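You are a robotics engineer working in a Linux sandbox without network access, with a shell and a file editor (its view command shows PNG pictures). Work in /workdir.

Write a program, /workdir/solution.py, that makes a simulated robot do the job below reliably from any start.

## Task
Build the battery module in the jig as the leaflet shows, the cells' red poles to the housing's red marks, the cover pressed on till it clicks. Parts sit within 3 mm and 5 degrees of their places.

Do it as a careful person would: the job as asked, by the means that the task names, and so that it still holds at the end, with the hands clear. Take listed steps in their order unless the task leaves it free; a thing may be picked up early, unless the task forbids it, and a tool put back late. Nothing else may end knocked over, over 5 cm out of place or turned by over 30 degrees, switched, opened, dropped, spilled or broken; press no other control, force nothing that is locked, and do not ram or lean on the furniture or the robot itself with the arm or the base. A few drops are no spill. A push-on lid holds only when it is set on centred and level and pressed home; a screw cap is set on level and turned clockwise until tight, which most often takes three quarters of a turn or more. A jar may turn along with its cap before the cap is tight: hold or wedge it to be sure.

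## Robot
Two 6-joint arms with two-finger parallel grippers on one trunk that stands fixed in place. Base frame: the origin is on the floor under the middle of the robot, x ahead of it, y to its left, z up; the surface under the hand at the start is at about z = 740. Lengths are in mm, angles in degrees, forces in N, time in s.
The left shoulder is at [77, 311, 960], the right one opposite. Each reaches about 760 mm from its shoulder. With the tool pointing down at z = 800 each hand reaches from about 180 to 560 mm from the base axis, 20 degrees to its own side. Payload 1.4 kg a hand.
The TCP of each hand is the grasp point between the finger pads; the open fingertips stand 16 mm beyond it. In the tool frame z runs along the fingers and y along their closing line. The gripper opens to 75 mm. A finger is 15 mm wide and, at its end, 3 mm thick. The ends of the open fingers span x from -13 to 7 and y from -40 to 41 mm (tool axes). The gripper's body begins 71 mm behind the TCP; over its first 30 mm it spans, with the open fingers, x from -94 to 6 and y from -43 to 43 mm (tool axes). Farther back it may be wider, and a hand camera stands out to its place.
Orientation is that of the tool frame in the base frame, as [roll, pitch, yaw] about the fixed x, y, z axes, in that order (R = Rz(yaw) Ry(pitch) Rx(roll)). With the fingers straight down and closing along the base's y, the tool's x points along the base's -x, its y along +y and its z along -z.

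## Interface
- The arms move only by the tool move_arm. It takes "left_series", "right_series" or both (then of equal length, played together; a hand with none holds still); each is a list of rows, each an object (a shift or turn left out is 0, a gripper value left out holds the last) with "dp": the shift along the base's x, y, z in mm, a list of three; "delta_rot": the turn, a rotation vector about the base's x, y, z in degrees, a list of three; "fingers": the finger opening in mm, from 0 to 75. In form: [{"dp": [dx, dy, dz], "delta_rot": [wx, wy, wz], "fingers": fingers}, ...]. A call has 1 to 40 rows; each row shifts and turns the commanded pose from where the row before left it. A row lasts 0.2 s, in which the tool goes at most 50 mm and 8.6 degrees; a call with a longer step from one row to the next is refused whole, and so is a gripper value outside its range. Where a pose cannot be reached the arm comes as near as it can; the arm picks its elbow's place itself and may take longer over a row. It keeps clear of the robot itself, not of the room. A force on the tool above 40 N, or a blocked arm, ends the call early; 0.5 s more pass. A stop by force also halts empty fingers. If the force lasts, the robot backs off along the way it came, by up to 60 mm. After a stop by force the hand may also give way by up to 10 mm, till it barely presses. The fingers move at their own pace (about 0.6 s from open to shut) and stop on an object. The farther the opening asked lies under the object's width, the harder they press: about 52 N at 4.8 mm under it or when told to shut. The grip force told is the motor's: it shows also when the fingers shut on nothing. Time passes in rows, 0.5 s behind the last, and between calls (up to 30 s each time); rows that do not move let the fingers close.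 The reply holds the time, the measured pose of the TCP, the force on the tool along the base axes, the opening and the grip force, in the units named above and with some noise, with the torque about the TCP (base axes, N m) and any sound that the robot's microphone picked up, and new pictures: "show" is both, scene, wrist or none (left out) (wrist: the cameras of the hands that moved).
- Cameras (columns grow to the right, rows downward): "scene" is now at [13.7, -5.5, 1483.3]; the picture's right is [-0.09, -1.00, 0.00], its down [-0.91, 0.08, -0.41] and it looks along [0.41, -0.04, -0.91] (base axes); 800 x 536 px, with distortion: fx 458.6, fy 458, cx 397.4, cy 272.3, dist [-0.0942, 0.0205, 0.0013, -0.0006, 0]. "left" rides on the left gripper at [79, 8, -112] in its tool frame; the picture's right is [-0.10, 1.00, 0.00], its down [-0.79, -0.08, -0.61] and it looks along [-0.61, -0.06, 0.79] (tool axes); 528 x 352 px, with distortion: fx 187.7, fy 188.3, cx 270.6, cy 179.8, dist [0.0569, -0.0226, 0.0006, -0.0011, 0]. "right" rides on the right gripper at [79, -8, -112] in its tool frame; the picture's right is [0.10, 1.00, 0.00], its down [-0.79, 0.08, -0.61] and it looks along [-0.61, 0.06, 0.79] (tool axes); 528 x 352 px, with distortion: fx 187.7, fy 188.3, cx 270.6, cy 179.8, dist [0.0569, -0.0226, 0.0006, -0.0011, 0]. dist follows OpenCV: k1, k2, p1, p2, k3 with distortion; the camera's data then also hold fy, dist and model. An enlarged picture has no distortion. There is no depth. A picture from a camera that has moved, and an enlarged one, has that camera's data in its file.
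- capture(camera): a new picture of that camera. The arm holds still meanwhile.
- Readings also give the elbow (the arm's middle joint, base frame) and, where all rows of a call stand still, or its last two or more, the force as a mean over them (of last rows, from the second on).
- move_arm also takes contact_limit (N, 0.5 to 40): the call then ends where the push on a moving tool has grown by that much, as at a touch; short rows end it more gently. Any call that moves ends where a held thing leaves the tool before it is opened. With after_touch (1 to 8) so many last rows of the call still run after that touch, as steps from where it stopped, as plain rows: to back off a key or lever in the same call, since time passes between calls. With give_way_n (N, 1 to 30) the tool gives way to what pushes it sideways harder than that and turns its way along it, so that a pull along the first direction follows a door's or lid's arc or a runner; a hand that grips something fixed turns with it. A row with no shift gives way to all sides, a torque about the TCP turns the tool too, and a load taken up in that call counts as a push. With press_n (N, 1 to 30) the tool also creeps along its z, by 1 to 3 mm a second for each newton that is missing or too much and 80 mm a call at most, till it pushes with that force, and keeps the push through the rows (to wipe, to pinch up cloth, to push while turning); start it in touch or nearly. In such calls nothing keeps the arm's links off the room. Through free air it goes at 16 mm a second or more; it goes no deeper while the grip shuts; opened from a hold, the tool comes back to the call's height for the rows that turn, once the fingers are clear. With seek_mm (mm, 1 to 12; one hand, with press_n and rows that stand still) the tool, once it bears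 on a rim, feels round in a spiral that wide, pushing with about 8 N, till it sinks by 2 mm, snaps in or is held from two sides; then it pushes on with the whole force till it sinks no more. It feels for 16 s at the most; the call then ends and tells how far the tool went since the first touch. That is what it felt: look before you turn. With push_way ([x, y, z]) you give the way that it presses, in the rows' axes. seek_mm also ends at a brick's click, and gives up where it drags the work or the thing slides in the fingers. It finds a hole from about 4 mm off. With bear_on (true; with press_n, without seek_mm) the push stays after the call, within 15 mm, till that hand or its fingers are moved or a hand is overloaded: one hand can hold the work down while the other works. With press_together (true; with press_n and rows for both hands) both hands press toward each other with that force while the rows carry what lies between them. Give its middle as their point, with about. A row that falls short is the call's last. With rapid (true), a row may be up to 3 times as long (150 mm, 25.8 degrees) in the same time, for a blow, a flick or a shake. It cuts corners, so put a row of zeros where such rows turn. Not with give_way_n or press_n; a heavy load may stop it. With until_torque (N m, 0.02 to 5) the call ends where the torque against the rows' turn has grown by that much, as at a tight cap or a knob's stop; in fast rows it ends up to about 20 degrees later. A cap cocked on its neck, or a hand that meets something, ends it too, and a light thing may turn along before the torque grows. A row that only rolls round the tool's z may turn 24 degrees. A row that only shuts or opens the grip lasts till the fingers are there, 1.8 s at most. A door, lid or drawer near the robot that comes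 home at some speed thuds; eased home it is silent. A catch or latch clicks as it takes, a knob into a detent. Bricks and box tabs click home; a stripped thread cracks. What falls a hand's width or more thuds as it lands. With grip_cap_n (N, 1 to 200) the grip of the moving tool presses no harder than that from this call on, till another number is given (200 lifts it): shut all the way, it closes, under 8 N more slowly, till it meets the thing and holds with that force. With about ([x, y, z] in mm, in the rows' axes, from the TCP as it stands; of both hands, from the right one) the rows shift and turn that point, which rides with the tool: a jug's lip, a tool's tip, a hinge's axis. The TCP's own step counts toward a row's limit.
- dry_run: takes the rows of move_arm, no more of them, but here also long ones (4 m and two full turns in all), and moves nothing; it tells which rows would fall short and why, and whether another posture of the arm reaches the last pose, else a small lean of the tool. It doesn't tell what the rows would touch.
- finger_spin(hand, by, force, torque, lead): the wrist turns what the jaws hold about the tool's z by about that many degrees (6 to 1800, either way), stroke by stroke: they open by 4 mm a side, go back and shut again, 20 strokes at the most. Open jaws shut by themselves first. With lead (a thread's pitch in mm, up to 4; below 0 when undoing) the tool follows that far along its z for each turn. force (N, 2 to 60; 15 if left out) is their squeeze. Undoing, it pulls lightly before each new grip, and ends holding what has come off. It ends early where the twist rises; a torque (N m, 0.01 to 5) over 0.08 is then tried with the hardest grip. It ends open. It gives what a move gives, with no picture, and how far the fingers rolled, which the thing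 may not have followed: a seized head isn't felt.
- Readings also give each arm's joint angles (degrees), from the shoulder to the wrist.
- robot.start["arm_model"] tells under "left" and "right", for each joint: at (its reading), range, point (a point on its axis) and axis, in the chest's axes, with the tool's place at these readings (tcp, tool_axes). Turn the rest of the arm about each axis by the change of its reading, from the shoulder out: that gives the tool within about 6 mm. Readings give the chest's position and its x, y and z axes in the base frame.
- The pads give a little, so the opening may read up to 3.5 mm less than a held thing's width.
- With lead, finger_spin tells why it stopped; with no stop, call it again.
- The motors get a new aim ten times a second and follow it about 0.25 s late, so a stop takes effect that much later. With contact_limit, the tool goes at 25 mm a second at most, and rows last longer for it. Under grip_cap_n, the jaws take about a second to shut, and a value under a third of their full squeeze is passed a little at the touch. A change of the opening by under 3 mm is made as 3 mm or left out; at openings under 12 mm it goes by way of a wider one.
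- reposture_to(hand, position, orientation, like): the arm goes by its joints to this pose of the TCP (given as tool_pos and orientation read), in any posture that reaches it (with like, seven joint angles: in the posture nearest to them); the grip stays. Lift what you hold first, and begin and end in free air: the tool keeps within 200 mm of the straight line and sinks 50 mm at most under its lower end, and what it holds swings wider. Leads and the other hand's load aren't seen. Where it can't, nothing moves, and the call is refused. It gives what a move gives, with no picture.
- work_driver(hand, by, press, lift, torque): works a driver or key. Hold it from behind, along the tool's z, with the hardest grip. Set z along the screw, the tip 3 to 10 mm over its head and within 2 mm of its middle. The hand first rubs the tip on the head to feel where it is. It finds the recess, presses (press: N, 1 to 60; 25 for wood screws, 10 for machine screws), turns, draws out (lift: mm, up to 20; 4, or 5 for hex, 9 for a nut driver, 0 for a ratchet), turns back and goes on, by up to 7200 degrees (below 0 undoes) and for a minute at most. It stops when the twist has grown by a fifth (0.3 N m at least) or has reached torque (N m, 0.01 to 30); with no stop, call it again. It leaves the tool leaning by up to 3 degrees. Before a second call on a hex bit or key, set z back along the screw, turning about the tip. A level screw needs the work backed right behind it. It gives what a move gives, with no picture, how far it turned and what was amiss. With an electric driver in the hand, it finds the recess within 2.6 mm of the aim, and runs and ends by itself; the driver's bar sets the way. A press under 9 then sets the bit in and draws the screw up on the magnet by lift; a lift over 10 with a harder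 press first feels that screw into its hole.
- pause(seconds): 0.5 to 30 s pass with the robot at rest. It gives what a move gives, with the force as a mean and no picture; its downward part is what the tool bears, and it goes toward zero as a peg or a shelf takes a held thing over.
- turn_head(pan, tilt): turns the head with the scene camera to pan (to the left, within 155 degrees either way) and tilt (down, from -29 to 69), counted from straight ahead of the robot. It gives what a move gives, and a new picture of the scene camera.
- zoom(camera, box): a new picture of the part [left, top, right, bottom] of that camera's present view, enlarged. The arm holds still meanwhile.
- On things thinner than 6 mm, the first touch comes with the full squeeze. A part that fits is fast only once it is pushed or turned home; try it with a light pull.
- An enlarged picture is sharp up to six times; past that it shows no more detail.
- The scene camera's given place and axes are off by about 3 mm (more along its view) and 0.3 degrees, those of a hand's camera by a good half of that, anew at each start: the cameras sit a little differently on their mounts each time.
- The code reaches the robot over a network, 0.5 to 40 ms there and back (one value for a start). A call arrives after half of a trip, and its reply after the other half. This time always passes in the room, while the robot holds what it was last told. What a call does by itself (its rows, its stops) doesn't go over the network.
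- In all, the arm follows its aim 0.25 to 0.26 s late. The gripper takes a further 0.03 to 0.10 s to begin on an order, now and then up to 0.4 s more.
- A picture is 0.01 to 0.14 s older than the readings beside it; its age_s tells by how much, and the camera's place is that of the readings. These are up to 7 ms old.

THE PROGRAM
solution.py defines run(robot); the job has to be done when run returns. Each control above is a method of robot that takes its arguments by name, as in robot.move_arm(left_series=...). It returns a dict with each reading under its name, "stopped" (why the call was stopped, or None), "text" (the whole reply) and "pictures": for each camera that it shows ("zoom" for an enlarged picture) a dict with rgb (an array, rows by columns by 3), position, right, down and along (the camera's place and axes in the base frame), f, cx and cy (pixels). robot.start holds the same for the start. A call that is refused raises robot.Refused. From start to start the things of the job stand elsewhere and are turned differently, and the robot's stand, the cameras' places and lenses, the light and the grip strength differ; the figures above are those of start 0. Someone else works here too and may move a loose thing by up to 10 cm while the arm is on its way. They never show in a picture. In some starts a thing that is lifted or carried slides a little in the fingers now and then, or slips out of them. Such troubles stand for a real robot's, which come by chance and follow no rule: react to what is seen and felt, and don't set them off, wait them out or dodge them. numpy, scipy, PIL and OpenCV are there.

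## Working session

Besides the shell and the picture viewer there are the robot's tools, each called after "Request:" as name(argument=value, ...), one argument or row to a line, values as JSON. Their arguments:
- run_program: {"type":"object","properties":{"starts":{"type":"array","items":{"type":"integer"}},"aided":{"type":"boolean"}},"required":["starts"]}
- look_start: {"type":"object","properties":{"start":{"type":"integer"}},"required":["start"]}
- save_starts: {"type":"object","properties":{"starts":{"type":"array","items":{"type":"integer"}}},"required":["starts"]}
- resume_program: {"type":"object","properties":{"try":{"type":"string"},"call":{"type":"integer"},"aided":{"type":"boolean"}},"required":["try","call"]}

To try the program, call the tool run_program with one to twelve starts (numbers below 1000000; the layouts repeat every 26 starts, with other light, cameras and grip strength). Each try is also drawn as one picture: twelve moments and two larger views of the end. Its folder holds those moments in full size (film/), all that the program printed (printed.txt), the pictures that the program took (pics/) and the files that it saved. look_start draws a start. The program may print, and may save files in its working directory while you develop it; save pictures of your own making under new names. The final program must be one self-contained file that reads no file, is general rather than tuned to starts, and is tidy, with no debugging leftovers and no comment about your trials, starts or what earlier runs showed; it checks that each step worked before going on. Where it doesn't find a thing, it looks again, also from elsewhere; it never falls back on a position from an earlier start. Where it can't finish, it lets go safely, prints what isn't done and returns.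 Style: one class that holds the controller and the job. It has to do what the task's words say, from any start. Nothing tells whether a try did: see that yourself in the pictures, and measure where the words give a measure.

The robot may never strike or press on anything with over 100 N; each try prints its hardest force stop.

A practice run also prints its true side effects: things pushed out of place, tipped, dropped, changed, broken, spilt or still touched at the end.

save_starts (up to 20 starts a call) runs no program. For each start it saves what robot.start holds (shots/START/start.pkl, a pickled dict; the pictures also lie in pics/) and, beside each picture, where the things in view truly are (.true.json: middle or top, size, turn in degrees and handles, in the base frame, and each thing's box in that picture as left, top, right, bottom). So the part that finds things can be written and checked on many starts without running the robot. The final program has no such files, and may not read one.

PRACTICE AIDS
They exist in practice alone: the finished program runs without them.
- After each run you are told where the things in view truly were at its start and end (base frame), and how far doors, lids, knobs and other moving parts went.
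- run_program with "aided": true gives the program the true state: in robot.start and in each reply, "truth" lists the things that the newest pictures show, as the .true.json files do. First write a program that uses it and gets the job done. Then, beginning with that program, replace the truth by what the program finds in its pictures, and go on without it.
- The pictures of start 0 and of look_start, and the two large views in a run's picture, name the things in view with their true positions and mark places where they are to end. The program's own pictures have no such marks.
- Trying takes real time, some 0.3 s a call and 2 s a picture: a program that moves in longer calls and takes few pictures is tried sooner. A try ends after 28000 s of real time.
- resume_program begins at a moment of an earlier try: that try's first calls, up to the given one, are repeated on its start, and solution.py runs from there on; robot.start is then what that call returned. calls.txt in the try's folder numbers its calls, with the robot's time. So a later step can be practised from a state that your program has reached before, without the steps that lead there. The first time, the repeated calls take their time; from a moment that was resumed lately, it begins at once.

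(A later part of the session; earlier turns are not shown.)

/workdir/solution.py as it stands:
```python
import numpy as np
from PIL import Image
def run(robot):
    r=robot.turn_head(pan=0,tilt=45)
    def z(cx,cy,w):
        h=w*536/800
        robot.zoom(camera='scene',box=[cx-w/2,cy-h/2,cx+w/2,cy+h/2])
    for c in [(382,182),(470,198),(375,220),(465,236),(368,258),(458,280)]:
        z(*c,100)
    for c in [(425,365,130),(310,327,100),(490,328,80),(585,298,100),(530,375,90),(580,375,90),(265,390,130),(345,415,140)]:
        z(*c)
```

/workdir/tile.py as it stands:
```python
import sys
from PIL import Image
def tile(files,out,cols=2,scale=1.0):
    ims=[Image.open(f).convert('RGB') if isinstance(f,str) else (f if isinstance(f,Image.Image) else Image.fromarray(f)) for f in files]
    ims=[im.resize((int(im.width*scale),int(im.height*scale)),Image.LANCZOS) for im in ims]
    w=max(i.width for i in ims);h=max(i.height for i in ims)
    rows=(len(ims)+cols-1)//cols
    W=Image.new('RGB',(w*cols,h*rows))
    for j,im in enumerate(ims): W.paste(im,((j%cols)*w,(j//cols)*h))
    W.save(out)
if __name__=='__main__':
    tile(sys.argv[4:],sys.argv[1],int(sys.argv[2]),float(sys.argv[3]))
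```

View /workdir/pics/a.png

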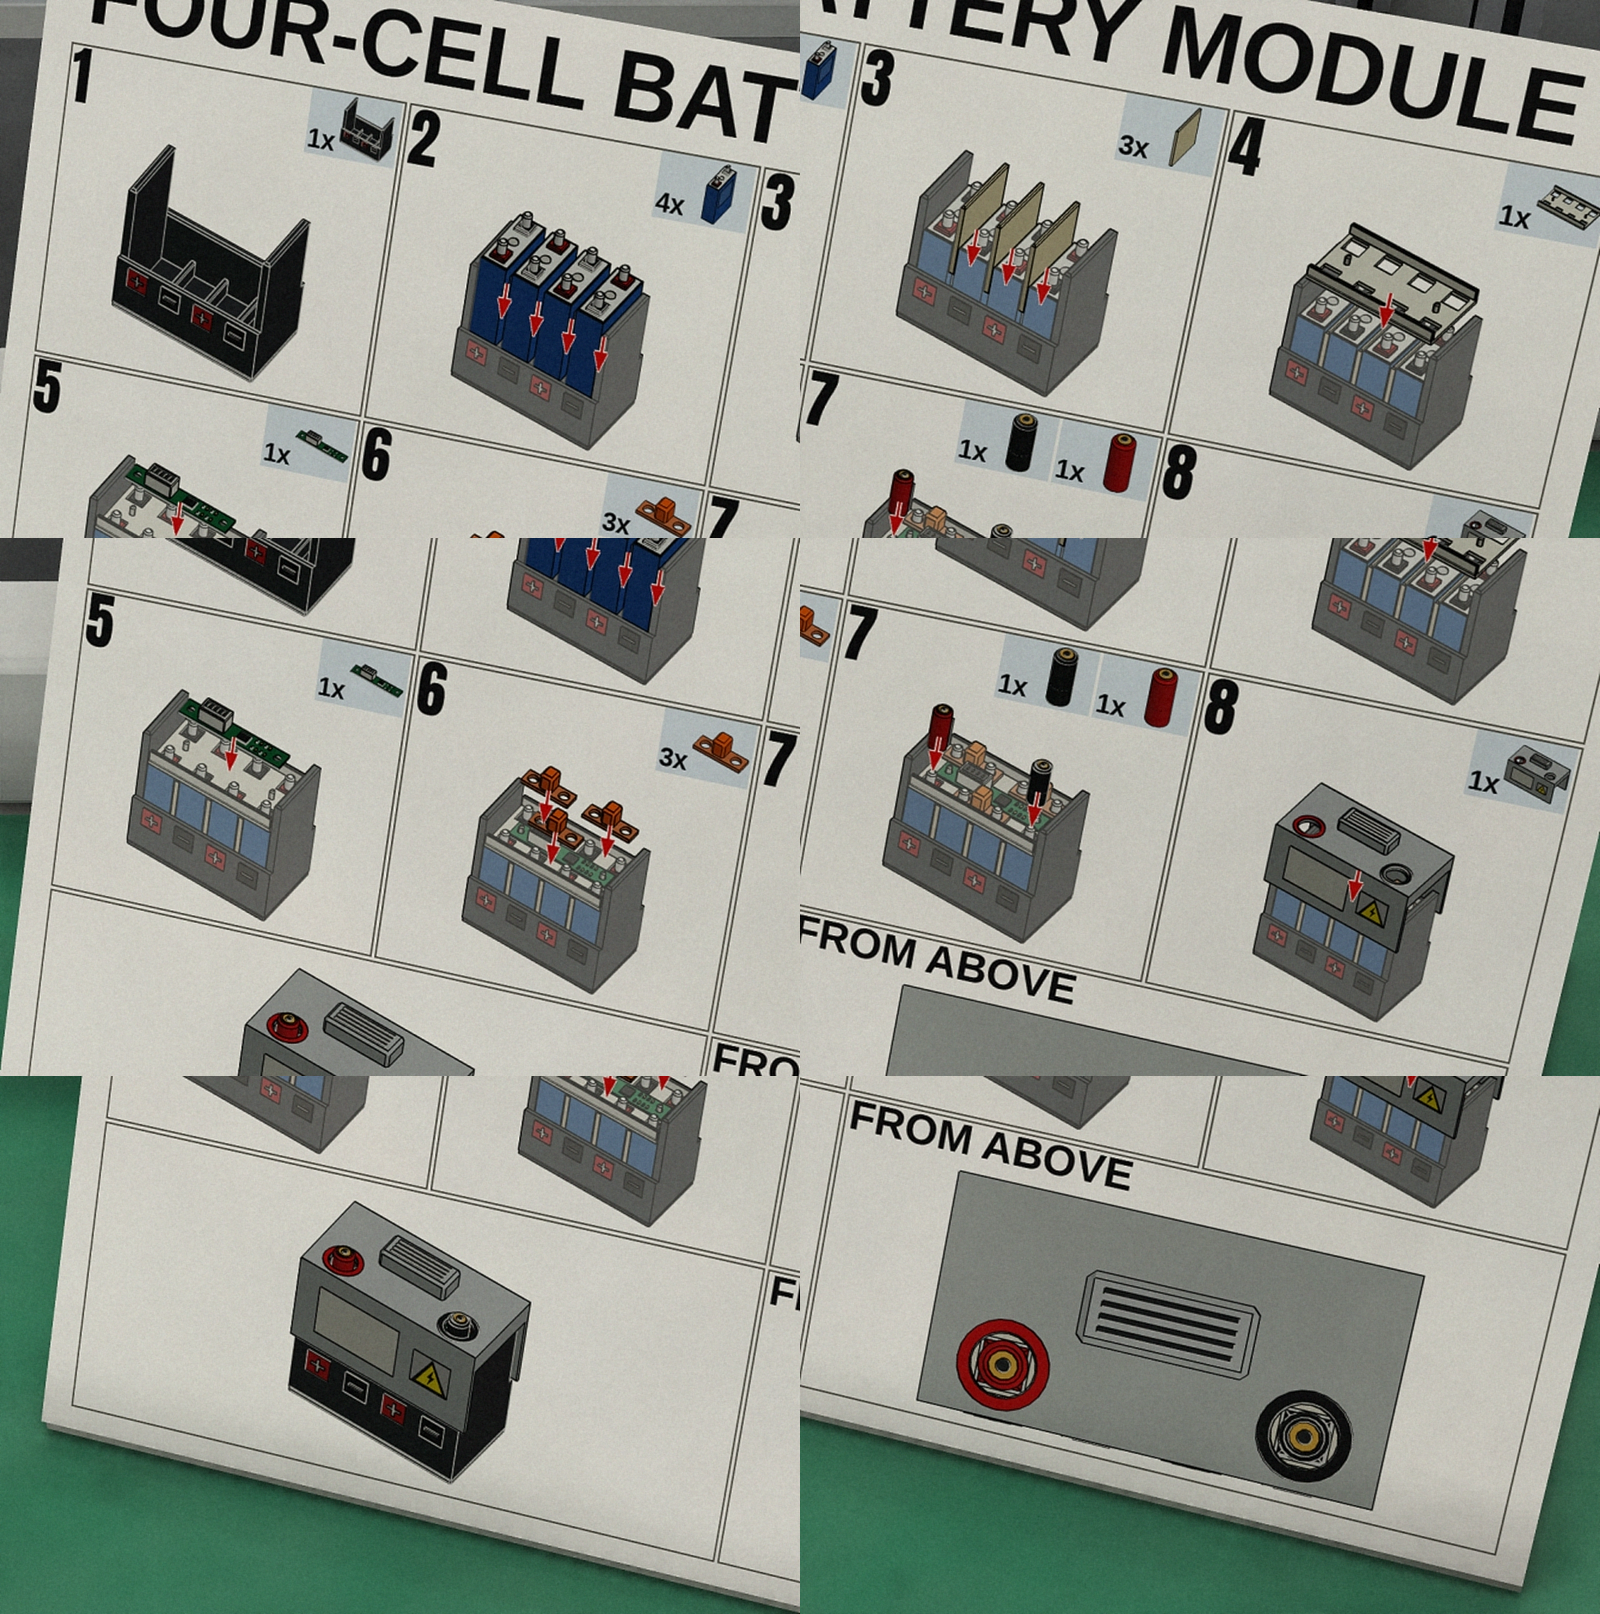

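View /workdir/pics/b.png

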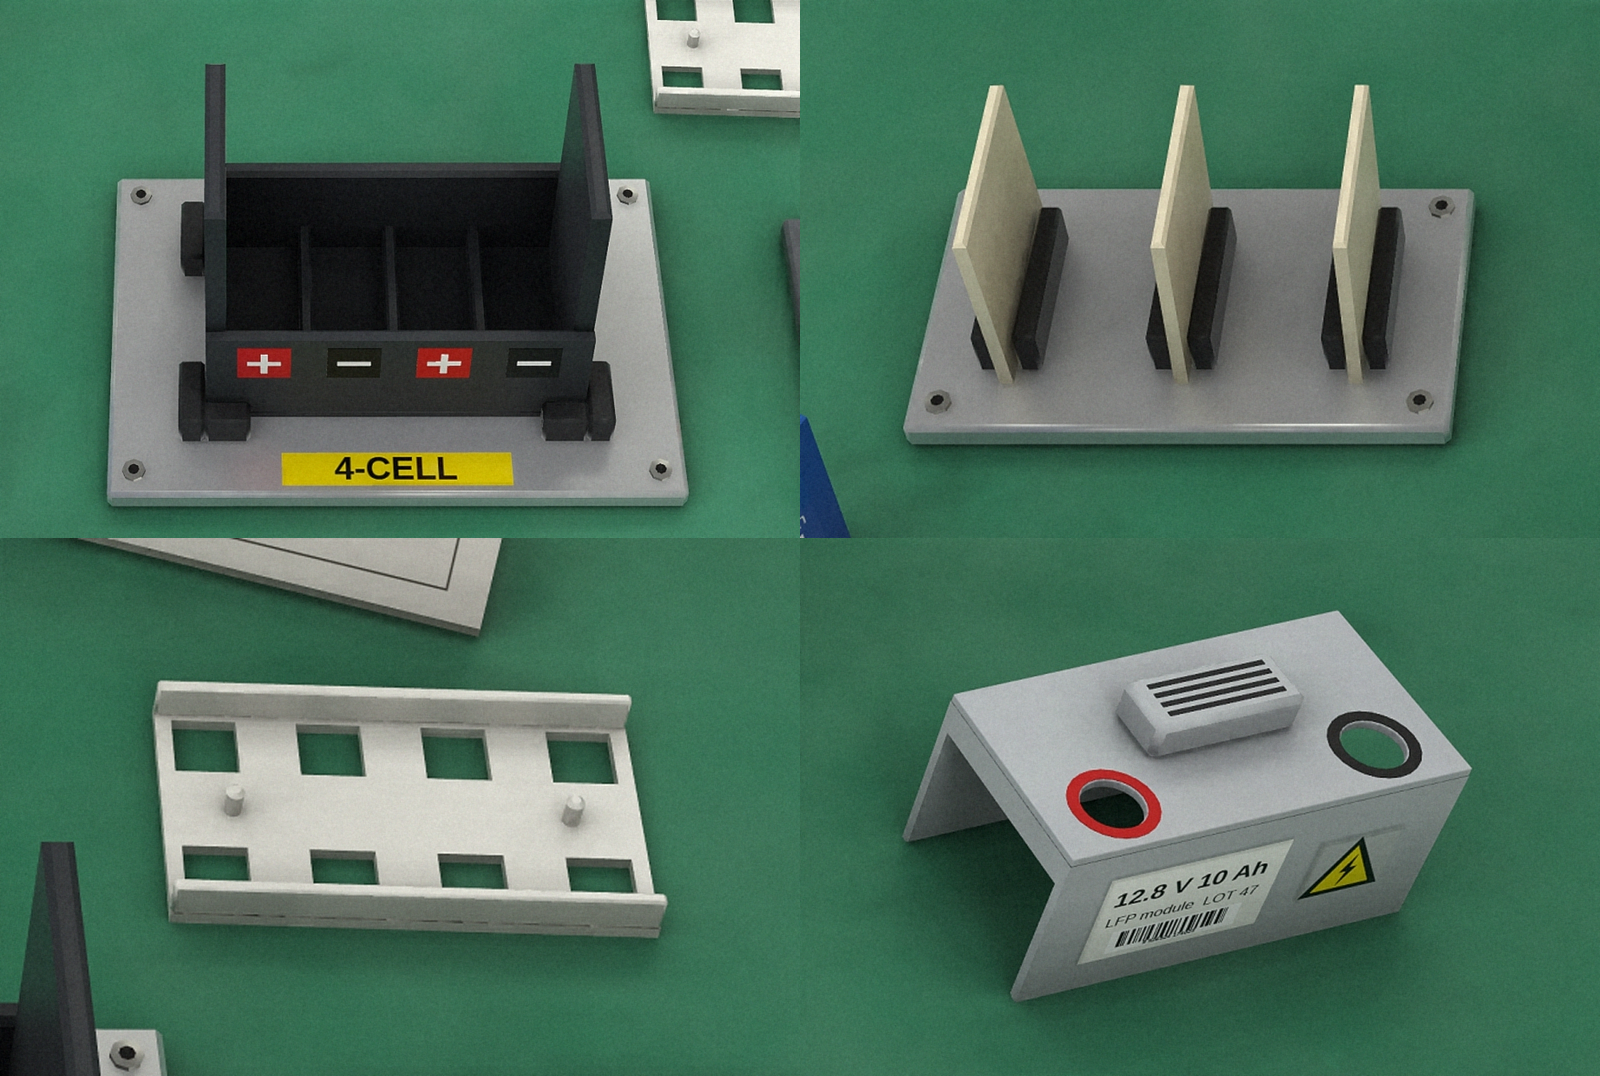

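View /workdir/pics/c.png

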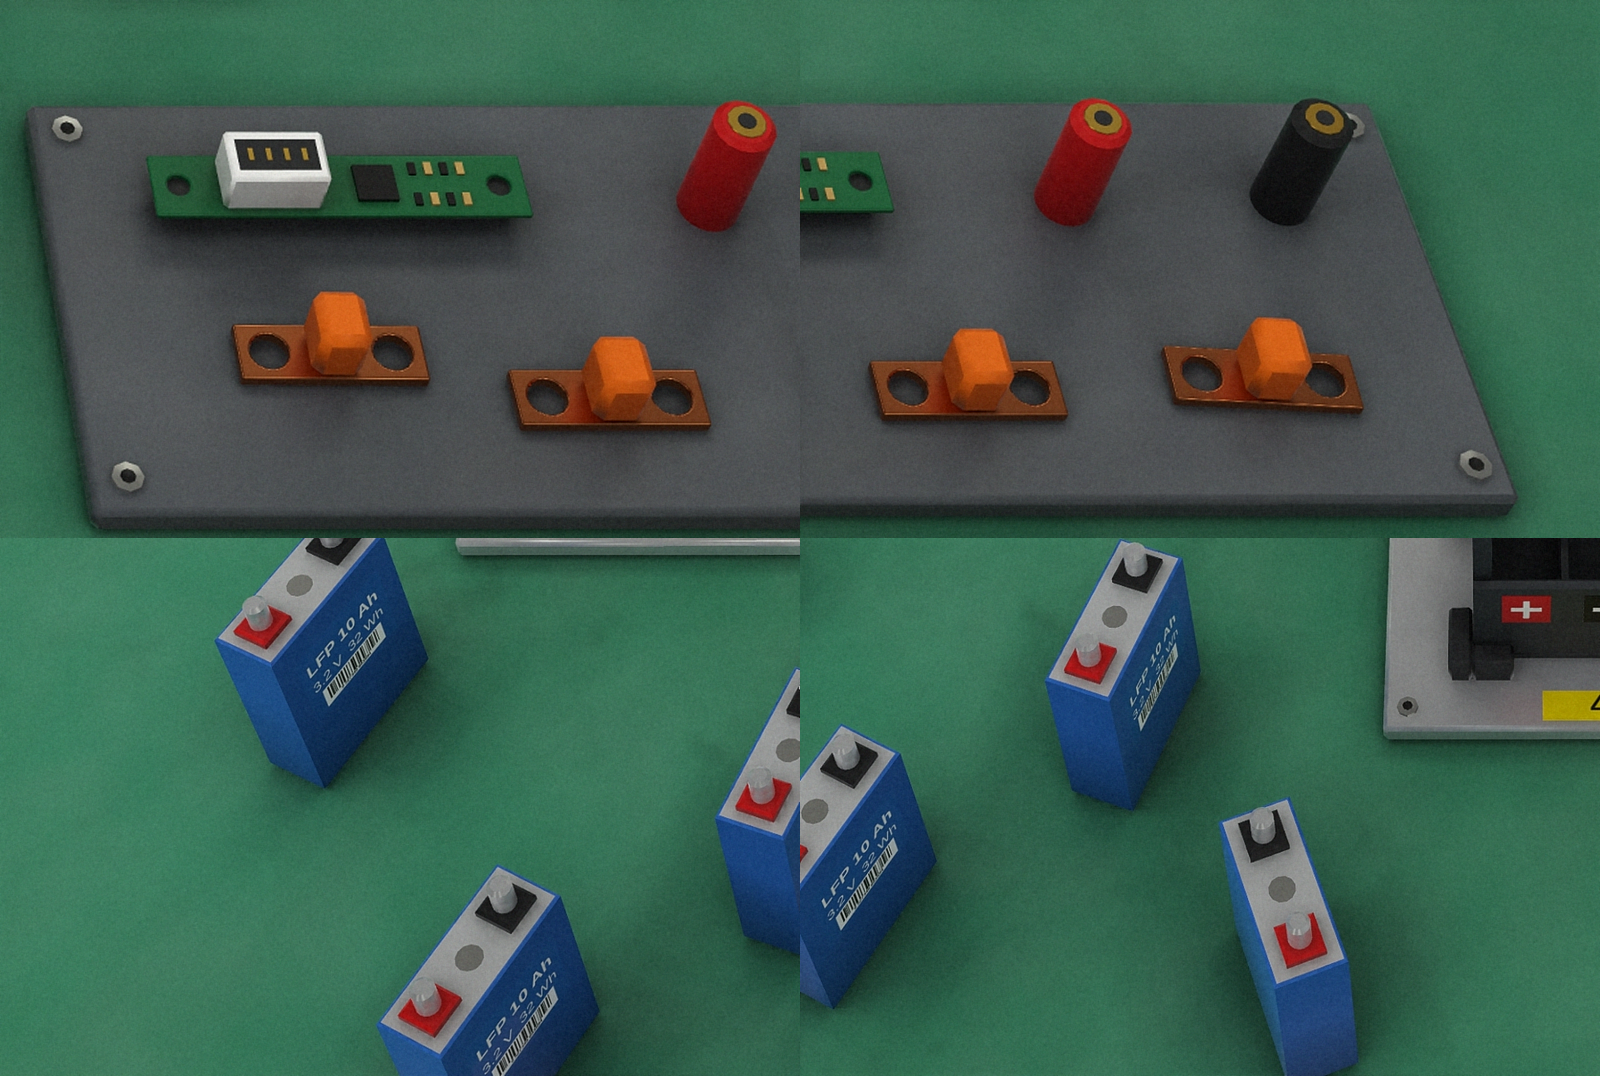

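```bash
cd /workdir; python3 - <<'EOF'
import pickle,json,numpy as np
for i in range(20):
    s=pickle.load(open(f'shots/{i}/start.pkl','rb'))
    th={}
    for c in ['scene','left','right']:
        for t in json.load(open(f'shots/{i}/pics/000_{c}.true.json'))['things']:
            th[(t['name'],tuple(t['centre']))]=t
    p=s['pictures']['scene']
    print(i,s['left_tool_pos'],s['left_orientation'],s['right_tool_pos'],s['right_orientation'],s['chest position'],s['head pan, tilt'],p['position'],p['f'],s['pictures']['left']['f'], p['rgb'].shape, s['pictures']['left']['rgb'].shape)
    print('    ',' '.join(f"{k[0].split()[-1][:4]}{[int(x) for x in k[1]]}{int(t['yaw'])}".replace(' ','') for k,t in th.items()))
    if i<3: print({k[0]:t['size'] for k,t in th.items()})
print(s.keys()); print(p.keys())
EOF
```

```text
0 [263.5, 454.2, 988.8] [179.7, -0.1, -179.4] [256.0, -466.8, 988.7] [-179.6, -0.4, 179.4] [0.0, 0.0, 960.0] [-5.2, 65.6] [  13.7   -5.5 1483.3] 458.6 187.7 (536, 800, 3) (352, 528, 3)
     cell[519,278,783]-116 cell[395,202,783]-117 cell[371,62,783]-69 cell[461,120,783]-109 sepa[620,231,777]-90 sepa[620,184,777]-90 sepa[620,139,777]-90 fram[630,-196,746]-92 boar[529,-245,762]-90 bar[490,-237,757]-91 bar[479,-295,757]-90 bar[482,-361,757]-93 pill[529,-330,764]-90 pill[529,-380,764]-90 cove[693,-406,777]-74
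{'prismatic cell': [22.0, 54.0, 85.0], 'cell separator': [4.0, 53.0, 58.0], 'pole frame': [102.0, 56.0, 12.0], 'sense board': [84.0, 16.0, 14.0], 'bus bar': [41.0, 14.0, 18.0], 'red terminal pillar': [14.0, 14.0, 33.0], 'black terminal pillar': [14.0, 14.0, 33.0], 'vented cover': [123.0, 64.0, 74.0]}
1 [273.3, 438.8, 987.7] [179.9, -0.4, -179.5] [242.2, -478.8, 989.4] [-179.8, -0.5, 179.4] [-0.1, 0.2, 960.0] [-16.7, 59.4] [  18.6  -19.3 1490.4] 388.4 187.7 (536, 800, 3) (352, 528, 3)
     cell[392,166,783]-67 cell[470,215,783]-82 cell[501,146,783]-83 cell[390,14,783]-122 sepa[620,231,777]-90 sepa[620,184,777]-90 sepa[620,139,777]-90 fram[625,-158,746]-93 boar[529,-245,762]-90 bar[495,-229,757]-98 bar[479,-295,757]-90 bar[489,-361,757]-109 pill[529,-330,764]-90 pill[529,-380,764]-90 cove[753,-309,777]-65
{'prismatic cell': [22.0, 54.0, 85.0], 'cell separator': [4.0, 53.0, 58.0], 'pole frame': [102.0, 56.0, 12.0], 'sense board': [84.0, 16.0, 14.0], 'bus bar': [41.0, 14.0, 18.0], 'red terminal pillar': [14.0, 14.0, 33.0], 'black terminal pillar': [14.0, 14.0, 33.0], 'vented cover': [123.0, 64.0, 74.0]}
2 [296.6, 157.6, 989.5] [179.8, 0.5, 179.6] [261.1, -464.8, 987.9] [-179.6, 0.0, 179.5] [-0.2, -0.1, 959.8] [-2.4, 56.7] [  24.2   -2.9 1493.5] 349.9 187.7 (536, 800, 3) (352, 528, 3)
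     cell[487,331,783]-64 cell[497,231,783]-109 cell[409,177,783]-66 cell[533,121,783]-96 sepa[620,231,777]-90 sepa[620,184,777]-90 sepa[620,139,777]-90 fram[626,-174,746]-100 boar[529,-245,762]-90 bar[487,-235,757]-93 bar[481,-300,757]-91 bar[493,-364,757]-82 pill[529,-330,764]-90 pill[529,-380,764]-90 cove[713,-345,777]-85 hous[515,-50,799]-90
{'prismatic cell': [22.0, 54.0, 85.0], 'cell separator': [4.0, 53.0, 58.0], 'pole frame': [102.0, 56.0, 12.0], 'sense board': [84.0, 16.0, 14.0], 'bus bar': [41.0, 14.0, 18.0], 'red terminal pillar': [14.0, 14.0, 33.0], 'black terminal pillar': [14.0, 14.0, 33.0], 'vented cover': [123.0, 64.0, 74.0], 'four-cell housing': [116.0, 64.0, 102.0]}
3 [265.0, 453.0, 988.0] [-180.0, -0.7, -179.5] [255.6, -470.7, 989.4] [-179.5, -0.1, 179.4] [0.1, -0.0, 960.0] [-0.4, 56.7] [ 2.4300e+01 -5.0000e-01  1.4935e+03] 441.9 187.7 (536, 800, 3) (352, 528, 3)
     cell[398,251,783]-103 cell[515,261,783]-90 cell[470,163,783]-91 cell[524,98,783]-112 sepa[620,231,777]-90 sepa[620,184,777]-90 sepa[620,139,777]-90 fram[640,-271,746]-74 boar[529,-245,762]-90 bar[485,-223,757]-95 bar[491,-297,757]-80 bar[490,-358,757]-99 pill[529,-330,764]-90 pill[529,-380,764]-90 cove[655,-429,777]-72
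4 [261.7, 457.7, 987.9] [-180.0, -0.6, -179.5] [256.5, -461.6, 1009.1] [-179.7, -0.2, 179.4] [0.1, -0.0, 960.0] [-10.1, 51.8] [  28.1  -13.2 1499.7] 435.8 187.7 (536, 800, 3) (352, 528, 3)
     cell[383,286,783]-89 cell[483,205,783]-85 cell[374,133,783]-104 cell[504,135,783]-95 sepa[620,231,777]-90 sepa[620,184,777]-90 sepa[620,139,777]-90 fram[665,-217,746]-57 boar[529,-245,762]-90 bar[496,-221,757]-84 bar[490,-296,757]-93 bar[494,-359,757]-101 pill[529,-330,764]-90 pill[529,-380,764]-90 cove[667,-377,777]-78
5 [273.0, 444.2, 988.6] [179.9, -0.6, -179.4] [246.5, -478.6, 988.5] [-179.5, -0.2, 179.5] [0.2, -0.1, 960.0] [9.6, 54.1] [  26.    12.1 1496.8] 399.1 187.7 (536, 800, 3) (352, 528, 3)
     cell[412,165,783]-80 cell[456,215,783]-107 cell[515,156,783]-59 cell[413,44,783]-49 sepa[620,231,777]-90 sepa[620,184,777]-90 sepa[620,139,777]-90 fram[617,-220,746]-99 boar[529,-245,762]-90 bar[489,-222,757]-92 bar[487,-281,757]-92 bar[492,-364,757]-89 pill[529,-330,764]-90 pill[529,-380,764]-90 cove[647,-380,777]-100
6 [260.3, 457.5, 987.7] [179.6, -0.2, -179.5] [258.3, -463.2, 989.0] [-179.9, -0.4, 179.3] [0.1, 0.2, 960.1] [3.3, 51.4] [  29.5    4.3 1500.2] 425.6 187.7 (536, 800, 3) (352, 528, 3)
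     cell[509,327,783]-64 cell[429,252,783]-129 cell[403,97,783]-66 cell[496,102,783]-101 sepa[620,231,777]-90 sepa[620,184,777]-90 sepa[620,139,777]-90 fram[626,-255,746]-100 boar[512,-257,755]-87 bar[476,-217,757]-91 bar[480,-300,757]-96 bar[486,-369,757]-89 pill[529,-330,764]-90 pill[529,-380,764]-90 cove[733,-333,777]-100
7 [267.6, 449.0, 990.0] [179.6, 0.0, -179.4] [252.6, -472.3, 988.8] [-179.4, -0.2, 179.4] [0.2, -0.1, 959.9] [-4.2, 56.2] [  24.7   -5.1 1494.1] 443.8 187.7 (536, 800, 3) (352, 528, 3)
     cell[396,190,783]-94 cell[483,215,783]-84 cell[381,41,783]-74 cell[504,117,783]-83 sepa[620,231,777]-90 sepa[620,184,777]-90 sepa[620,139,777]-90 fram[637,-232,746]-118 boar[529,-245,762]-90 bar[497,-221,757]-87 bar[477,-304,757]-89 bar[491,-367,757]-89 pill[529,-330,764]-90 pill[529,-380,764]-90 cove[643,-373,777]-99
8 [307.3, 132.8, 990.0] [-179.7, 0.3, 179.5] [248.9, -477.8, 1028.4] [-179.6, 0.0, 179.5] [0.0, 0.1, 959.8] [-5.8, 57.5] [  23.1   -7.1 1492.5] 456.0 187.7 (536, 800, 3) (352, 528, 3)
     cell[389,209,783]-94 cell[393,149,783]-75 cell[489,158,783]-77 cell[384,47,783]-110 sepa[620,231,777]-90 sepa[620,184,777]-90 sepa[620,139,777]-90 fram[625,-203,746]-81 boar[529,-245,762]-90 bar[487,-238,757]-81 bar[479,-295,757]-90 bar[487,-356,757]-88 pill[529,-330,764]-90 pill[529,-380,764]-90 cove[701,-391,777]-107 hous[515,-50,799]-90
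9 [260.7, 455.2, 986.7] [179.7, -0.5, -179.5] [256.7, -465.1, 1018.1] [-179.8, -0.6, 179.4] [0.1, -0.2, 959.9] [11.7, 60.4] [  18.8   13.4 1489.1] 346.8 187.7 (536, 800, 3) (352, 528, 3)
     cell[475,308,783]-49 cell[520,244,783]-70 cell[446,193,783]-85 cell[425,99,783]-112 sepa[620,231,777]-90 sepa[620,184,777]-90 sepa[620,139,777]-90 fram[623,-193,746]-53 boar[529,-245,762]-90 bar[484,-219,757]-87 bar[487,-306,757]-78 bar[479,-367,757]-90 pill[529,-330,764]-90 pill[529,-380,764]-90 cove[630,-391,777]-89
10 [270.4, 448.1, 988.7] [179.9, -0.7, -179.5] [250.0, -475.7, 989.6] [-179.5, 0.0, 179.4] [-0.2, -0.0, 960.1] [-8.0, 62.4] [  17.2   -8.9 1486.8] 381.7 187.7 (536, 800, 3) (352, 528, 3)
     cell[408,160,783]-100 cell[394,234,783]-107 cell[484,162,783]-88 cell[535,95,783]-87 sepa[620,231,777]-90 sepa[620,184,777]-90 sepa[620,139,777]-90 fram[612,-292,746]-90 boar[529,-245,762]-90 bar[479,-223,757]-90 bar[485,-281,757]-85 bar[483,-370,757]-92 pill[529,-330,764]-90 pill[529,-380,764]-90 cove[769,-327,777]-92
11 [264.8, 450.2, 986.4] [179.7, -0.5, -179.4] [253.8, -471.3, 1029.2] [-179.6, -0.2, 179.3] [0.1, 0.1, 959.8] [-9.0, 61.2] [  18.4  -10.2 1488.2] 370.2 187.7 (536, 800, 3) (352, 528, 3)
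     cell[403,246,783]-121 cell[511,243,783]-77 cell[502,155,783]-108 cell[474,96,783]-110 sepa[620,231,777]-90 sepa[620,184,777]-90 sepa[620,139,777]-90 fram[607,-234,746]-89 boar[529,-245,762]-90 bar[487,-234,757]-87 bar[486,-296,757]-89 bar[489,-361,757]-79 pill[529,-330,764]-90 pill[529,-380,764]-90 cove[623,-418,777]-102
12 [263.7, 455.4, 988.6] [-180.0, -0.5, -179.4] [254.0, -465.2, 989.3] [-180.0, -0.7, 179.5] [-0.0, 0.1, 959.8] [1.5, 48.4] [  32.4    2.  1504.2] 455.3 187.7 (536, 800, 3) (352, 528, 3)
     cell[514,306,783]-124 cell[418,182,783]-115 cell[529,207,783]-63 cell[533,78,783]-70 sepa[620,231,777]-90 sepa[620,184,777]-90 sepa[620,139,777]-90 fram[616,-198,746]-71 boar[529,-245,762]-90 bar[482,-228,757]-97 bar[486,-292,757]-74 bar[482,-369,757]-82 pill[529,-330,764]-90 pill[529,-380,764]-90 cove[675,-410,777]-64
13 [265.8, 449.3, 986.1] [179.8, -0.3, -179.6] [252.0, -468.7, 1024.0] [-179.5, 0.0, 179.3] [-0.1, 0.1, 960.0] [-2.9, 53.5] [  27.7   -3.8 1497.2] 388.8 187.7 (536, 800, 3) (352, 528, 3)
     cell[399,227,783]-71 cell[515,257,783]-101 cell[522,184,783]-109 cell[423,99,783]-78 sepa[620,231,777]-90 sepa[620,184,777]-90 sepa[620,139,777]-90 fram[608,-248,746]-91 boar[529,-245,762]-90 bar[480,-223,757]-92 bar[493,-302,757]-98 bar[479,-367,757]-90 pill[529,-330,764]-90 pill[529,-380,764]-90 cove[626,-404,777]-81
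14 [268.6, 444.6, 987.0] [179.8, -0.5, -179.4] [248.9, -475.9, 1026.2] [-179.5, -0.3, 179.4] [-0.1, -0.0, 960.0] [-12.0, 57.8] [  21.6  -14.3 1492.1] 447.8 187.7 (536, 800, 3) (352, 528, 3)
     cell[496,274,783]-116 cell[434,214,783]-69 cell[426,148,783]-108 cell[397,-6,783]-110 sepa[620,231,777]-90 sepa[620,184,777]-90 sepa[620,139,777]-90 fram[632,-203,746]-81 boar[529,-245,762]-90 bar[479,-236,757]-96 bar[486,-309,757]-68 bar[479,-367,757]-90 pill[529,-330,764]-90 pill[529,-380,764]-90 cove[617,-403,777]-91
15 [264.1, 454.4, 1027.9] [179.5, 0.0, -179.4] [256.1, -468.2, 988.7] [-179.6, -0.3, 179.4] [-0.1, 0.0, 960.1] [-13.2, 48.4] [  30.4  -17.9 1504.3] 419.7 187.7 (536, 800, 3) (352, 528, 3)
     cell[462,278,783]-61 cell[506,205,783]-92 cell[414,52,783]-121 cell[512,108,783]-105 sepa[620,231,777]-90 sepa[620,184,777]-90 sepa[620,139,777]-90 fram[648,-217,746]-68 boar[529,-245,762]-90 bar[495,-233,757]-91 bar[487,-302,757]-73 bar[479,-368,757]-84 pill[529,-330,764]-90 pill[529,-380,764]-90 cove[627,-388,777]-107
16 [267.7, 448.5, 987.7] [179.8, -0.2, -179.5] [251.6, -472.3, 1019.0] [-179.6, -0.3, 179.6] [-0.1, 0.1, 960.0] [3.9, 65.2] [  14.3    4.1 1483.8] 353.1 187.7 (536, 800, 3) (352, 528, 3)
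     cell[362,272,783]-118 cell[486,235,783]-61 cell[421,92,783]-84 cell[406,32,783]-94 sepa[620,231,777]-90 sepa[620,184,777]-90 sepa[620,139,777]-90 fram[639,-204,746]-65 boar[529,-245,762]-90 bar[490,-219,757]-97 bar[491,-281,757]-82 bar[478,-360,757]-89 pill[529,-330,764]-90 pill[529,-380,764]-90 cove[704,-401,777]-80
17 [267.4, 456.7, 989.8] [179.7, 0.1, -179.3] [256.9, -468.8, 988.7] [-179.6, -0.1, 179.4] [0.1, 0.1, 960.2] [-5.2, 58.8] [  21.7   -6.2 1490.9] 457.7 187.7 (536, 800, 3) (352, 528, 3)
     cell[428,265,783]-86 cell[387,199,783]-127 cell[461,204,783]-112 cell[493,112,783]-100 sepa[620,231,777]-90 sepa[620,184,777]-90 sepa[620,139,777]-90 fram[621,-265,746]-92 boar[529,-245,762]-90 bar[489,-227,757]-94 bar[493,-295,757]-97 bar[493,-369,757]-92 pill[529,-330,764]-90 pill[529,-380,764]-90 cove[631,-421,777]-102
18 [307.2, 132.6, 990.0] [-179.5, 0.2, 179.4] [255.5, -465.3, 989.5] [-179.8, -0.5, 179.4] [0.1, 0.1, 960.2] [10.3, 55.3] [  24.6   12.9 1495.2] 408.0 187.7 (536, 800, 3) (352, 528, 3)
     cell[431,325,783]-61 cell[427,246,783]-91 cell[448,162,783]-79 cell[419,67,783]-62 sepa[620,231,777]-90 sepa[620,184,777]-90 sepa[620,139,777]-90 fram[644,-208,746]-95 boar[529,-245,762]-90 bar[481,-228,757]-88 bar[484,-302,757]-101 bar[494,-373,757]-94 pill[529,-330,764]-90 pill[529,-380,764]-90 cove[651,-382,777]-106 hous[515,-50,799]-90
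19 [264.0, 452.7, 988.0] [179.7, -0.2, -179.5] [253.9, -466.5, 989.2] [-179.8, -0.6, 179.4] [0.1, -0.1, 960.2] [-2.8, 62.7] [  17.4   -3.1 1486.5] 460.1 187.7 (536, 800, 3) (352, 528, 3)
     cell[504,286,783]-87 cell[466,214,783]-100 cell[396,130,783]-83 cell[462,81,783]-80 sepa[620,231,777]-90 sepa[620,184,777]-90 sepa[620,139,777]-90 fram[644,-139,746]-107 boar[529,-245,762]-90 bar[481,-225,757]-91 bar[489,-310,757]-93 bar[479,-367,757]-90 pill[529,-330,764]-90 pill[529,-380,764]-90 cove[621,-385,777]-120
dict_keys(['stopped', 'text', 'clock', 'left_tool_pos', 'left_orientation', 'left_ft_force', 'left_torque', 'left_width', 'left_grip_force', 'left_joint angles', 'left_elbow', 'right_tool_pos', 'right_orientation', 'right_ft_force', 'right_torque', 'right_width', 'right_grip_force', 'right_joint angles', 'right_elbow', 'chest position', 'chest axes', 'head pan, tilt', 'pictures', 'arm_model'])
dict_keys(['position', 'right', 'down', 'along', 'f', 'cx', 'cy', 'fy', 'dist', 'model', 'age_s', 'rgb'])
```

Request:
look_start(
  start=2,
)

```text
clock: 0.0
left_tool_pos: [296.6, 157.6, 989.5]
left_orientation: [179.8, 0.5, 179.6]
left_ft_force: [0.1, 1.4, -0.7]
left_torque: [0.02, 0.01, 0.0]
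left_width: 74.9
left_grip_force: 0.0
left_joint angles: [27.1, 9.0, 0.0, 92.6, 78.0, 90.4, 26.7]
left_elbow: [115.2, 272.0, 1221.1]
right_tool_pos: [261.1, -464.8, 987.9]
right_orientation: [-179.6, 0.0, 179.5]
right_ft_force: [1.1, 0.0, 0.5]
right_torque: [-0.01, 0.0, -0.03]
right_width: 74.9
right_grip_force: 0.0
right_joint angles: [-33.8, 4.9, 0.0, 97.7, 77.2, 90.3, -33.2]
right_elbow: [94.9, -324.0, 1223.1]
chest position: [-0.2, -0.1, 959.8]
chest axes: [[1.0, -0.0002, 0.0], [0.0002, 1.0, 0.0], [0.0, 0.0, 1.0]]
head pan, tilt: [-2.4, 56.7]
pictures: runs/004_start2/pics/000_scene.png, runs/004_start2/pics/000_right.png, runs/004_start2/pics/000_left.png
```

View /workdir/runs/004_start2/pics/000_left.png

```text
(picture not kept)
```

```bash
cd /workdir; grep -o '{"name": "four[^}]*}' shots/*/pics/*.true.json | head -3; grep -o '"name": "[^"]*"' -h shots/*/pics/*.true.json | sort | uniq -c; grep -o '{"name": "sense[^}]*}' shots/6/pics/*.true.json; cat runs/002_start0/calls.txt; python3 -c "
import pickle
from PIL import Image
s=pickle.load(open('shots/0/start.pkl','rb'))
import tile
tile.tile([s['pictures']['left']['rgb'],s['pictures']['right']['rgb']],'pics/a.png',2,1.5)
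for i in range(20):
    s=pickle.load(open(f'shots/{i}/start.pkl','rb'))
    print([ (p['f'],p['fy'],p['cx'],p['cy'],p['dist']) for p in s['pictures'].values()][:2])
"; pip list 2>/dev/null; which gcc g++ cc; free -g
```

```text
shots/18/pics/000_left.true.json:{"name": "four-cell housing", "centre": [515.0, -50.0, 799.0], "size": [116.0, 64.0, 102.0], "yaw": -90.0, "tilt": 0, "foot_top_z": [748.0, 850.0], "box": [156, 181, 230, 221]}
shots/18/pics/000_right.true.json:{"name": "four-cell housing", "centre": [515.0, -50.0, 799.0], "size": [116.0, 64.0, 102.0], "yaw": -90.0, "tilt": 0, "foot_top_z": [748.0, 850.0], "box": [415, 195, 512, 250]}
shots/18/pics/000_scene.true.json:{"name": "four-cell housing", "centre": [515.0, -50.0, 799.0], "size": [116.0, 64.0, 102.0], "yaw": -90.0, "tilt": 0, "foot_top_z": [748.0, 850.0], "box": [439, 250, 504, 308]}
     60 "name": "black terminal pillar"
    180 "name": "bus bar"
    180 "name": "cell separator"
      9 "name": "four-cell housing"
     60 "name": "pole frame"
    240 "name": "prismatic cell"
     60 "name": "red terminal pillar"
     60 "name": "sense board"
     60 "name": "vented cover"
shots/6/pics/000_left.true.json:{"name": "sense board", "centre": [512.0, -257.0, 755.0], "size": [84.0, 16.0, 14.0], "yaw": -87.0, "tilt": 0, "foot_top_z": [748.0, 762.0], "box": [-5, 211, 25, 221]}
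shots/6/pics/000_right.true.json:{"name": "sense board", "centre": [512.0, -257.0, 755.0], "size": [84.0, 16.0, 14.0], "yaw": -87.0, "tilt": 0, "foot_top_z": [748.0, 762.0]}
shots/6/pics/000_scene.true.json:{"name": "sense board", "centre": [512.0, -257.0, 755.0], "size": [84.0, 16.0, 14.0], "yaw": -87.0, "tilt": 0, "foot_top_z": [748.0, 762.0], "box": [515, 319, 556, 328]}
1 1.3 s turn_head
2 1.3 s zoom
3 1.4 s zoom
4 1.4 s zoom
5 1.5 s zoom
6 1.5 s zoom
7 1.6 s zoom
8 1.6 s zoom
[(458.6, 458.0, 397.4, 272.3, array([-0.0942,  0.0205,  0.0013, -0.0006,  0.    ])), (187.7, 188.3, 270.6, 179.8, array([ 0.0569, -0.0226,  0.0006, -0.0011,  0.    ]))]
[(388.4, 387.9, 397.4, 272.3, array([-0.0942,  0.0205,  0.0013, -0.0006,  0.    ])), (187.7, 188.3, 270.6, 179.8, array([ 0.0569, -0.0226,  0.0006, -0.0011,  0.    ]))]
[(349.9, 349.5, 397.4, 272.3, array([-0.0942,  0.0205,  0.0013, -0.0006,  0.    ])), (187.7, 188.3, 270.6, 179.8, array([ 0.0569, -0.0226,  0.0006, -0.0011,  0.    ]))]
[(441.9, 441.4, 397.4, 272.3, array([-0.0942,  0.0205,  0.0013, -0.0006,  0.    ])), (187.7, 188.3, 270.6, 179.8, array([ 0.0569, -0.0226,  0.0006, -0.0011,  0.    ]))]
[(435.8, 435.3, 397.4, 272.3, array([-0.0942,  0.0205,  0.0013, -0.0006,  0.    ])), (187.7, 188.3, 270.6, 179.8, array([ 0.0569, -0.0226,  0.0006, -0.0011,  0.    ]))]
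[(399.1, 398.6, 397.4, 272.3, array([-0.0942,  0.0205,  0.0013, -0.0006,  0.    ])), (187.7, 188.3, 270.6, 179.8, array([ 0.0569, -0.0226,  0.0006, -0.0011,  0.    ]))]
[(425.6, 425.1, 397.4, 272.3, array([-0.0942,  0.0205,  0.0013, -0.0006,  0.    ])), (187.7, 188.3, 270.6, 179.8, array([ 0.0569, -0.0226,  0.0006, -0.0011,  0.    ]))]
[(443.8, 443.3, 397.4, 272.3, array([-0.0942,  0.0205,  0.0013, -0.0006,  0.    ])), (187.7, 188.3, 270.6, 179.8, array([ 0.0569, -0.0226,  0.0006, -0.0011,  0.    ]))]
[(456.0, 455.5, 397.4, 272.3, array([-0.0942,  0.0205,  0.0013, -0.0006,  0.    ])), (187.7, 188.3, 270.6, 179.8, array([ 0.0569, -0.0226,  0.0006, -0.0011,  0.    ]))]
[(346.8, 346.3, 397.4, 272.3, array([-0.0942,  0.0205,  0.0013, -0.0006,  0.    ])), (187.7, 188.3, 270.6, 179.8, array([ 0.0569, -0.0226,  0.0006, -0.0011,  0.    ]))]
[(381.7, 381.2, 397.4, 272.3, array([-0.0942,  0.0205,  0.0013, -0.0006,  0.    ])), (187.7, 188.3, 270.6, 179.8, array([ 0.0569, -0.0226,  0.0006, -0.0011,  0.    ]))]
[(370.2, 369.8, 397.4, 272.3, array([-0.0942,  0.0205,  0.0013, -0.0006,  0.    ])), (187.7, 188.3, 270.6, 179.8, array([ 0.0569, -0.0226,  0.0006, -0.0011,  0.    ]))]
[(455.3, 454.8, 397.4, 272.3, array([-0.0942,  0.0205,  0.0013, -0.0006,  0.    ])), (187.7, 188.3, 270.6, 179.8, array([ 0.0569, -0.0226,  0.0006, -0.0011,  0.    ]))]
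[(388.8, 388.4, 397.4, 272.3, array([-0.0942,  0.0205,  0.0013, -0.0006,  0.    ])), (187.7, 188.3, 270.6, 179.8, array([ 0.0569, -0.0226,  0.0006, -0.0011,  0.    ]))]
[(447.8, 447.3, 397.4, 272.3, array([-0.0942,  0.0205,  0.0013, -0.0006,  0.    ])), (187.7, 188.3, 270.6, 179.8, array([ 0.0569, -0.0226,  0.0006, -0.0011,  0.    ]))]
[(419.7, 419.2, 397.4, 272.3, array([-0.0942,  0.0205,  0.0013, -0.0006,  0.    ])), (187.7, 188.3, 270.6, 179.8, array([ 0.0569, -0.0226,  0.0006, -0.0011,  0.    ]))]
[(353.1, 352.7, 397.4, 272.3, array([-0.0942,  0.0205,  0.0013, -0.0006,  0.    ])), (187.7, 188.3, 270.6, 179.8, array([ 0.0569, -0.0226,  0.0006, -0.0011,  0.    ]))]
[(457.7, 457.2, 397.4, 272.3, array([-0.0942,  0.0205,  0.0013, -0.0006,  0.    ])), (187.7, 188.3, 270.6, 179.8, array([ 0.0569, -0.0226,  0.0006, -0.0011,  0.    ]))]
[(408.0, 407.5, 397.4, 272.3, array([-0.0942,  0.0205,  0.0013, -0.0006,  0.    ])), (187.7, 188.3, 270.6, 179.8, array([ 0.0569, -0.0226,  0.0006, -0.0011,  0.    ]))]
[(460.1, 459.5, 397.4, 272.3, array([-0.0942,  0.0205,  0.0013, -0.0006,  0.    ])), (187.7, 188.3, 270.6, 179.8, array([ 0.0569, -0.0226,  0.0006, -0.0011,  0.    ]))]
               total        used        free      shared  buff/cache   available
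Mem:               3           0           3           0           0           3
Swap:              0           0           0which: no gcc in (/usr/local/sbin:/usr/local/bin:/usr/sbin:/usr/bin:/sbin:/bin)
which: no g++ in (/usr/local/sbin:/usr/local/bin:/usr/sbin:/usr/bin:/sbin:/bin)
which: no cc in (/usr/local/sbin:/usr/local/bin:/usr/sbin:/usr/bin:/sbin:/bin)
```

View /workdir/pics/a.png

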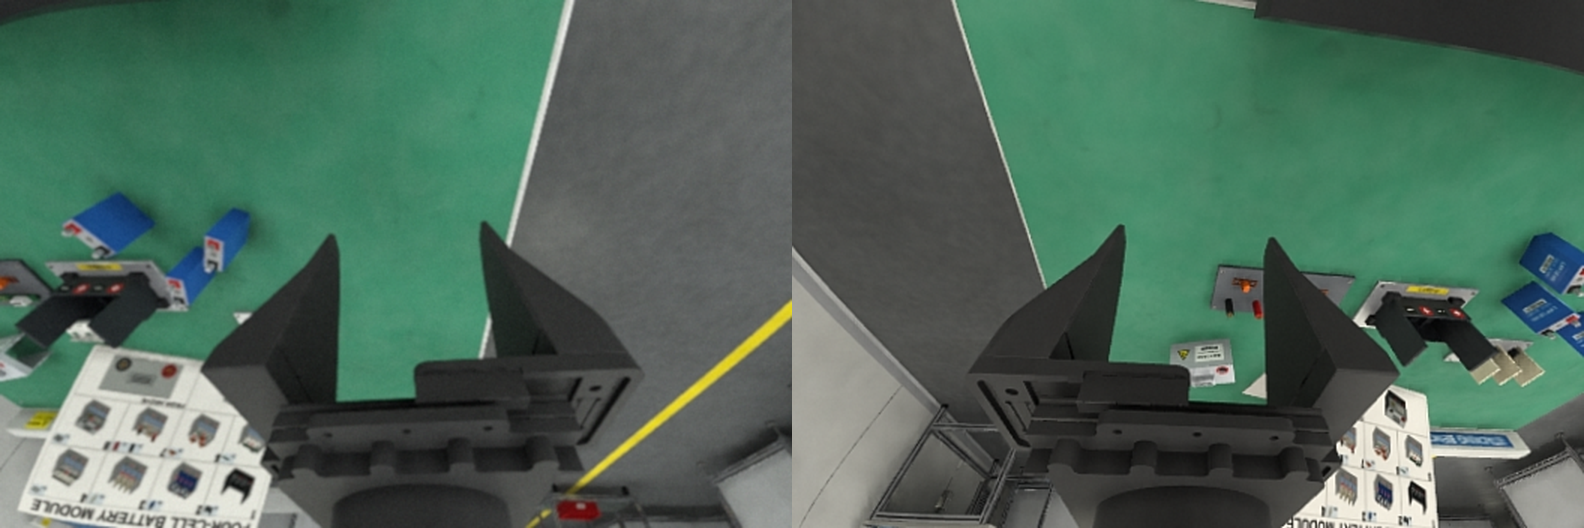

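```bash
cd /workdir; mkdir -p dev; cat > dev/base.py <<'EOF'
import numpy as np, pickle, time, os
from scipy.spatial.transform import Rotation as Rot
np.set_printoptions(precision=2,suppress=True,linewidth=200)
def down(yaw=0,tilt=0):
    return Rot.from_euler('z',yaw,degrees=True).as_matrix()@Rot.from_euler('y',-tilt,degrees=True).as_matrix()@np.diag([-1.,1,-1])
class Dev:
    def __init__(s,robot):
        s.r=robot; s.last=robot.start; s.log=[]
        s.cmd={h:s.read(h) for h in ('left','right')}
    def read(s,h):
        return np.array(s.last[h+'_tool_pos'],float),Rot.from_euler('xyz',s.last[h+'_orientation'],degrees=True).as_matrix()
    def go(s,h,p,R=None,f=None,step=30,hold=2,quiet=False,**kw):
        p0,R0=s.cmd[h]; R=R0 if R is None else R
        dp=np.array(p,float)-p0; w=Rot.from_matrix(R@R0.T).as_rotvec(degrees=True)
        n=int(max(1,np.ceil(np.linalg.norm(dp)/step),np.ceil(np.linalg.norm(w)/8)))
        rows=[dict(dp=list(dp/n),delta_rot=list(w/n)) for _ in range(n)]+[{'dp':[0,0,0]}]*hold
        if f is not None: rows[0]['fingers']=f
        t=time.time()
        s.last=s.r.move_arm(**{h+'_series':rows},**kw); s.cmd[h]=(np.array(p,float),R)
        if not quiet: s.show(h,time.time()-t)
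    def show(s,h,t=0):
        p,R=s.cmd[h]; q,Q=s.read(h)
        print(h[0],s.last['clock'],'cmd',p,'err',q-p,Rot.from_matrix(Q@R.T).as_rotvec(degrees=True),'F',s.last[h+'_ft_force'],'j',s.last[h+'_joint angles'],s.last['stopped'],'%.1f'%t)
    def pic(s,cam,box=None,tag=''):
        t=time.time()
        r=s.r.capture(camera=cam) if box is None else s.r.zoom(camera=cam,box=[float(b) for b in box])
        p=list(r['pictures'].values())[0]
        s.log.append(dict(cam=cam,tag=tag,pic=p,box=box,read={k:v for k,v in s.last.items() if k not in('pictures','text')},cmd=dict(s.cmd),truth=r.get('truth')))
        print('pic',len(s.log)-1,cam,tag,p['rgb'].shape,p['f'],p['cx'],p['cy'],'%.1f'%(time.time()-t),list(r.keys()) if len(s.log)<3 else '')
        return p
    def save(s):
        pickle.dump(dict(log=s.log,start={k:v for k,v in s.r.start.items() if k!='pictures'}),open('log.pkl','wb'))
EOF
cat dev/base.py > solution.py; cat >> solution.py <<'EOF'
def run(robot):
    d=Dev(robot)
    d.last=robot.turn_head(pan=0,tilt=52)
    d.pic('scene')
    h='left'
    d.go(h,[515,-20,960],down(-90))
    d.go(h,[515,-20,960])
    d.go(h,[515,-20,960])
    d.pic(h); d.pic(h,[0,0,528,352]); d.pic(h,[140,40,400,240]); d.pic('scene')
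    d.go(h,[515,-50,900]); d.pic(h,[100,20,440,260])
    for ax in range(3):
        for sg in (1,-1):
            for k in range(6):
                p=d.cmd[h][0].copy(); p[ax]+=sg*1.0
                d.go(h,p)
    d.go(h,[515,-50,900],f=54); d.pic(h)
    d.go(h,[515,-50,900],f=14,hold=4); d.pic(h)
    d.go(h,[515,-50,900],f=0,hold=4); d.pic(h); d.pic('scene'); d.pic(h,[200,100,340,240])
    d.go(h,[530,-50,900],down(0),f=75); d.pic(h,[100,20,440,260]); d.pic('scene')
    d.go(h,[590,-50,900],down(0),f=75); d.pic(h,[100,0,440,240])
    d.go(h,[620,184,900],down(0),f=75); d.pic(h,[100,20,440,260]); d.pic('scene')
    d.go(h,[461,120,880],down(-100),f=75); d.pic(h,[100,20,440,260])
    d.go(h,[461,120,860],down(-20),f=75); d.pic(h,[100,20,440,260])
    d.go(h,[461,120,950])
    d.go(h,[265,450,990],down(0))
    h='right'
    d.go(h,[515,-50,920],down(90)); d.pic(h,[100,20,440,260]); d.pic('scene')
    d.go(h,[630,-196,900],down(90))
    d.go(h,[630,-196,800],down(90)); d.pic(h,[100,20,440,260]); d.pic('scene')
    d.go(h,[630,-196,800],down(0)); d.pic(h,[100,20,440,260])
    d.go(h,[630,-196,880],down(0))
    d.go(h,[693,-406,870],down(16)); d.pic(h,[100,20,440,260])
    d.go(h,[693,-406,870],down(90)); d.pic(h,[100,20,440,260])
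    d.go(h,[529,-245,870],down(90))
    d.go(h,[529,-245,820],down(90)); d.pic(h,[100,20,440,260])
    d.go(h,[529,-270,820],down(0)); d.pic(h,[100,20,440,260])
    d.go(h,[529,-340,820],down(0)); d.pic(h,[100,20,440,260]); d.pic('scene')
    d.save()
EOF
```

```text
(no output)
```

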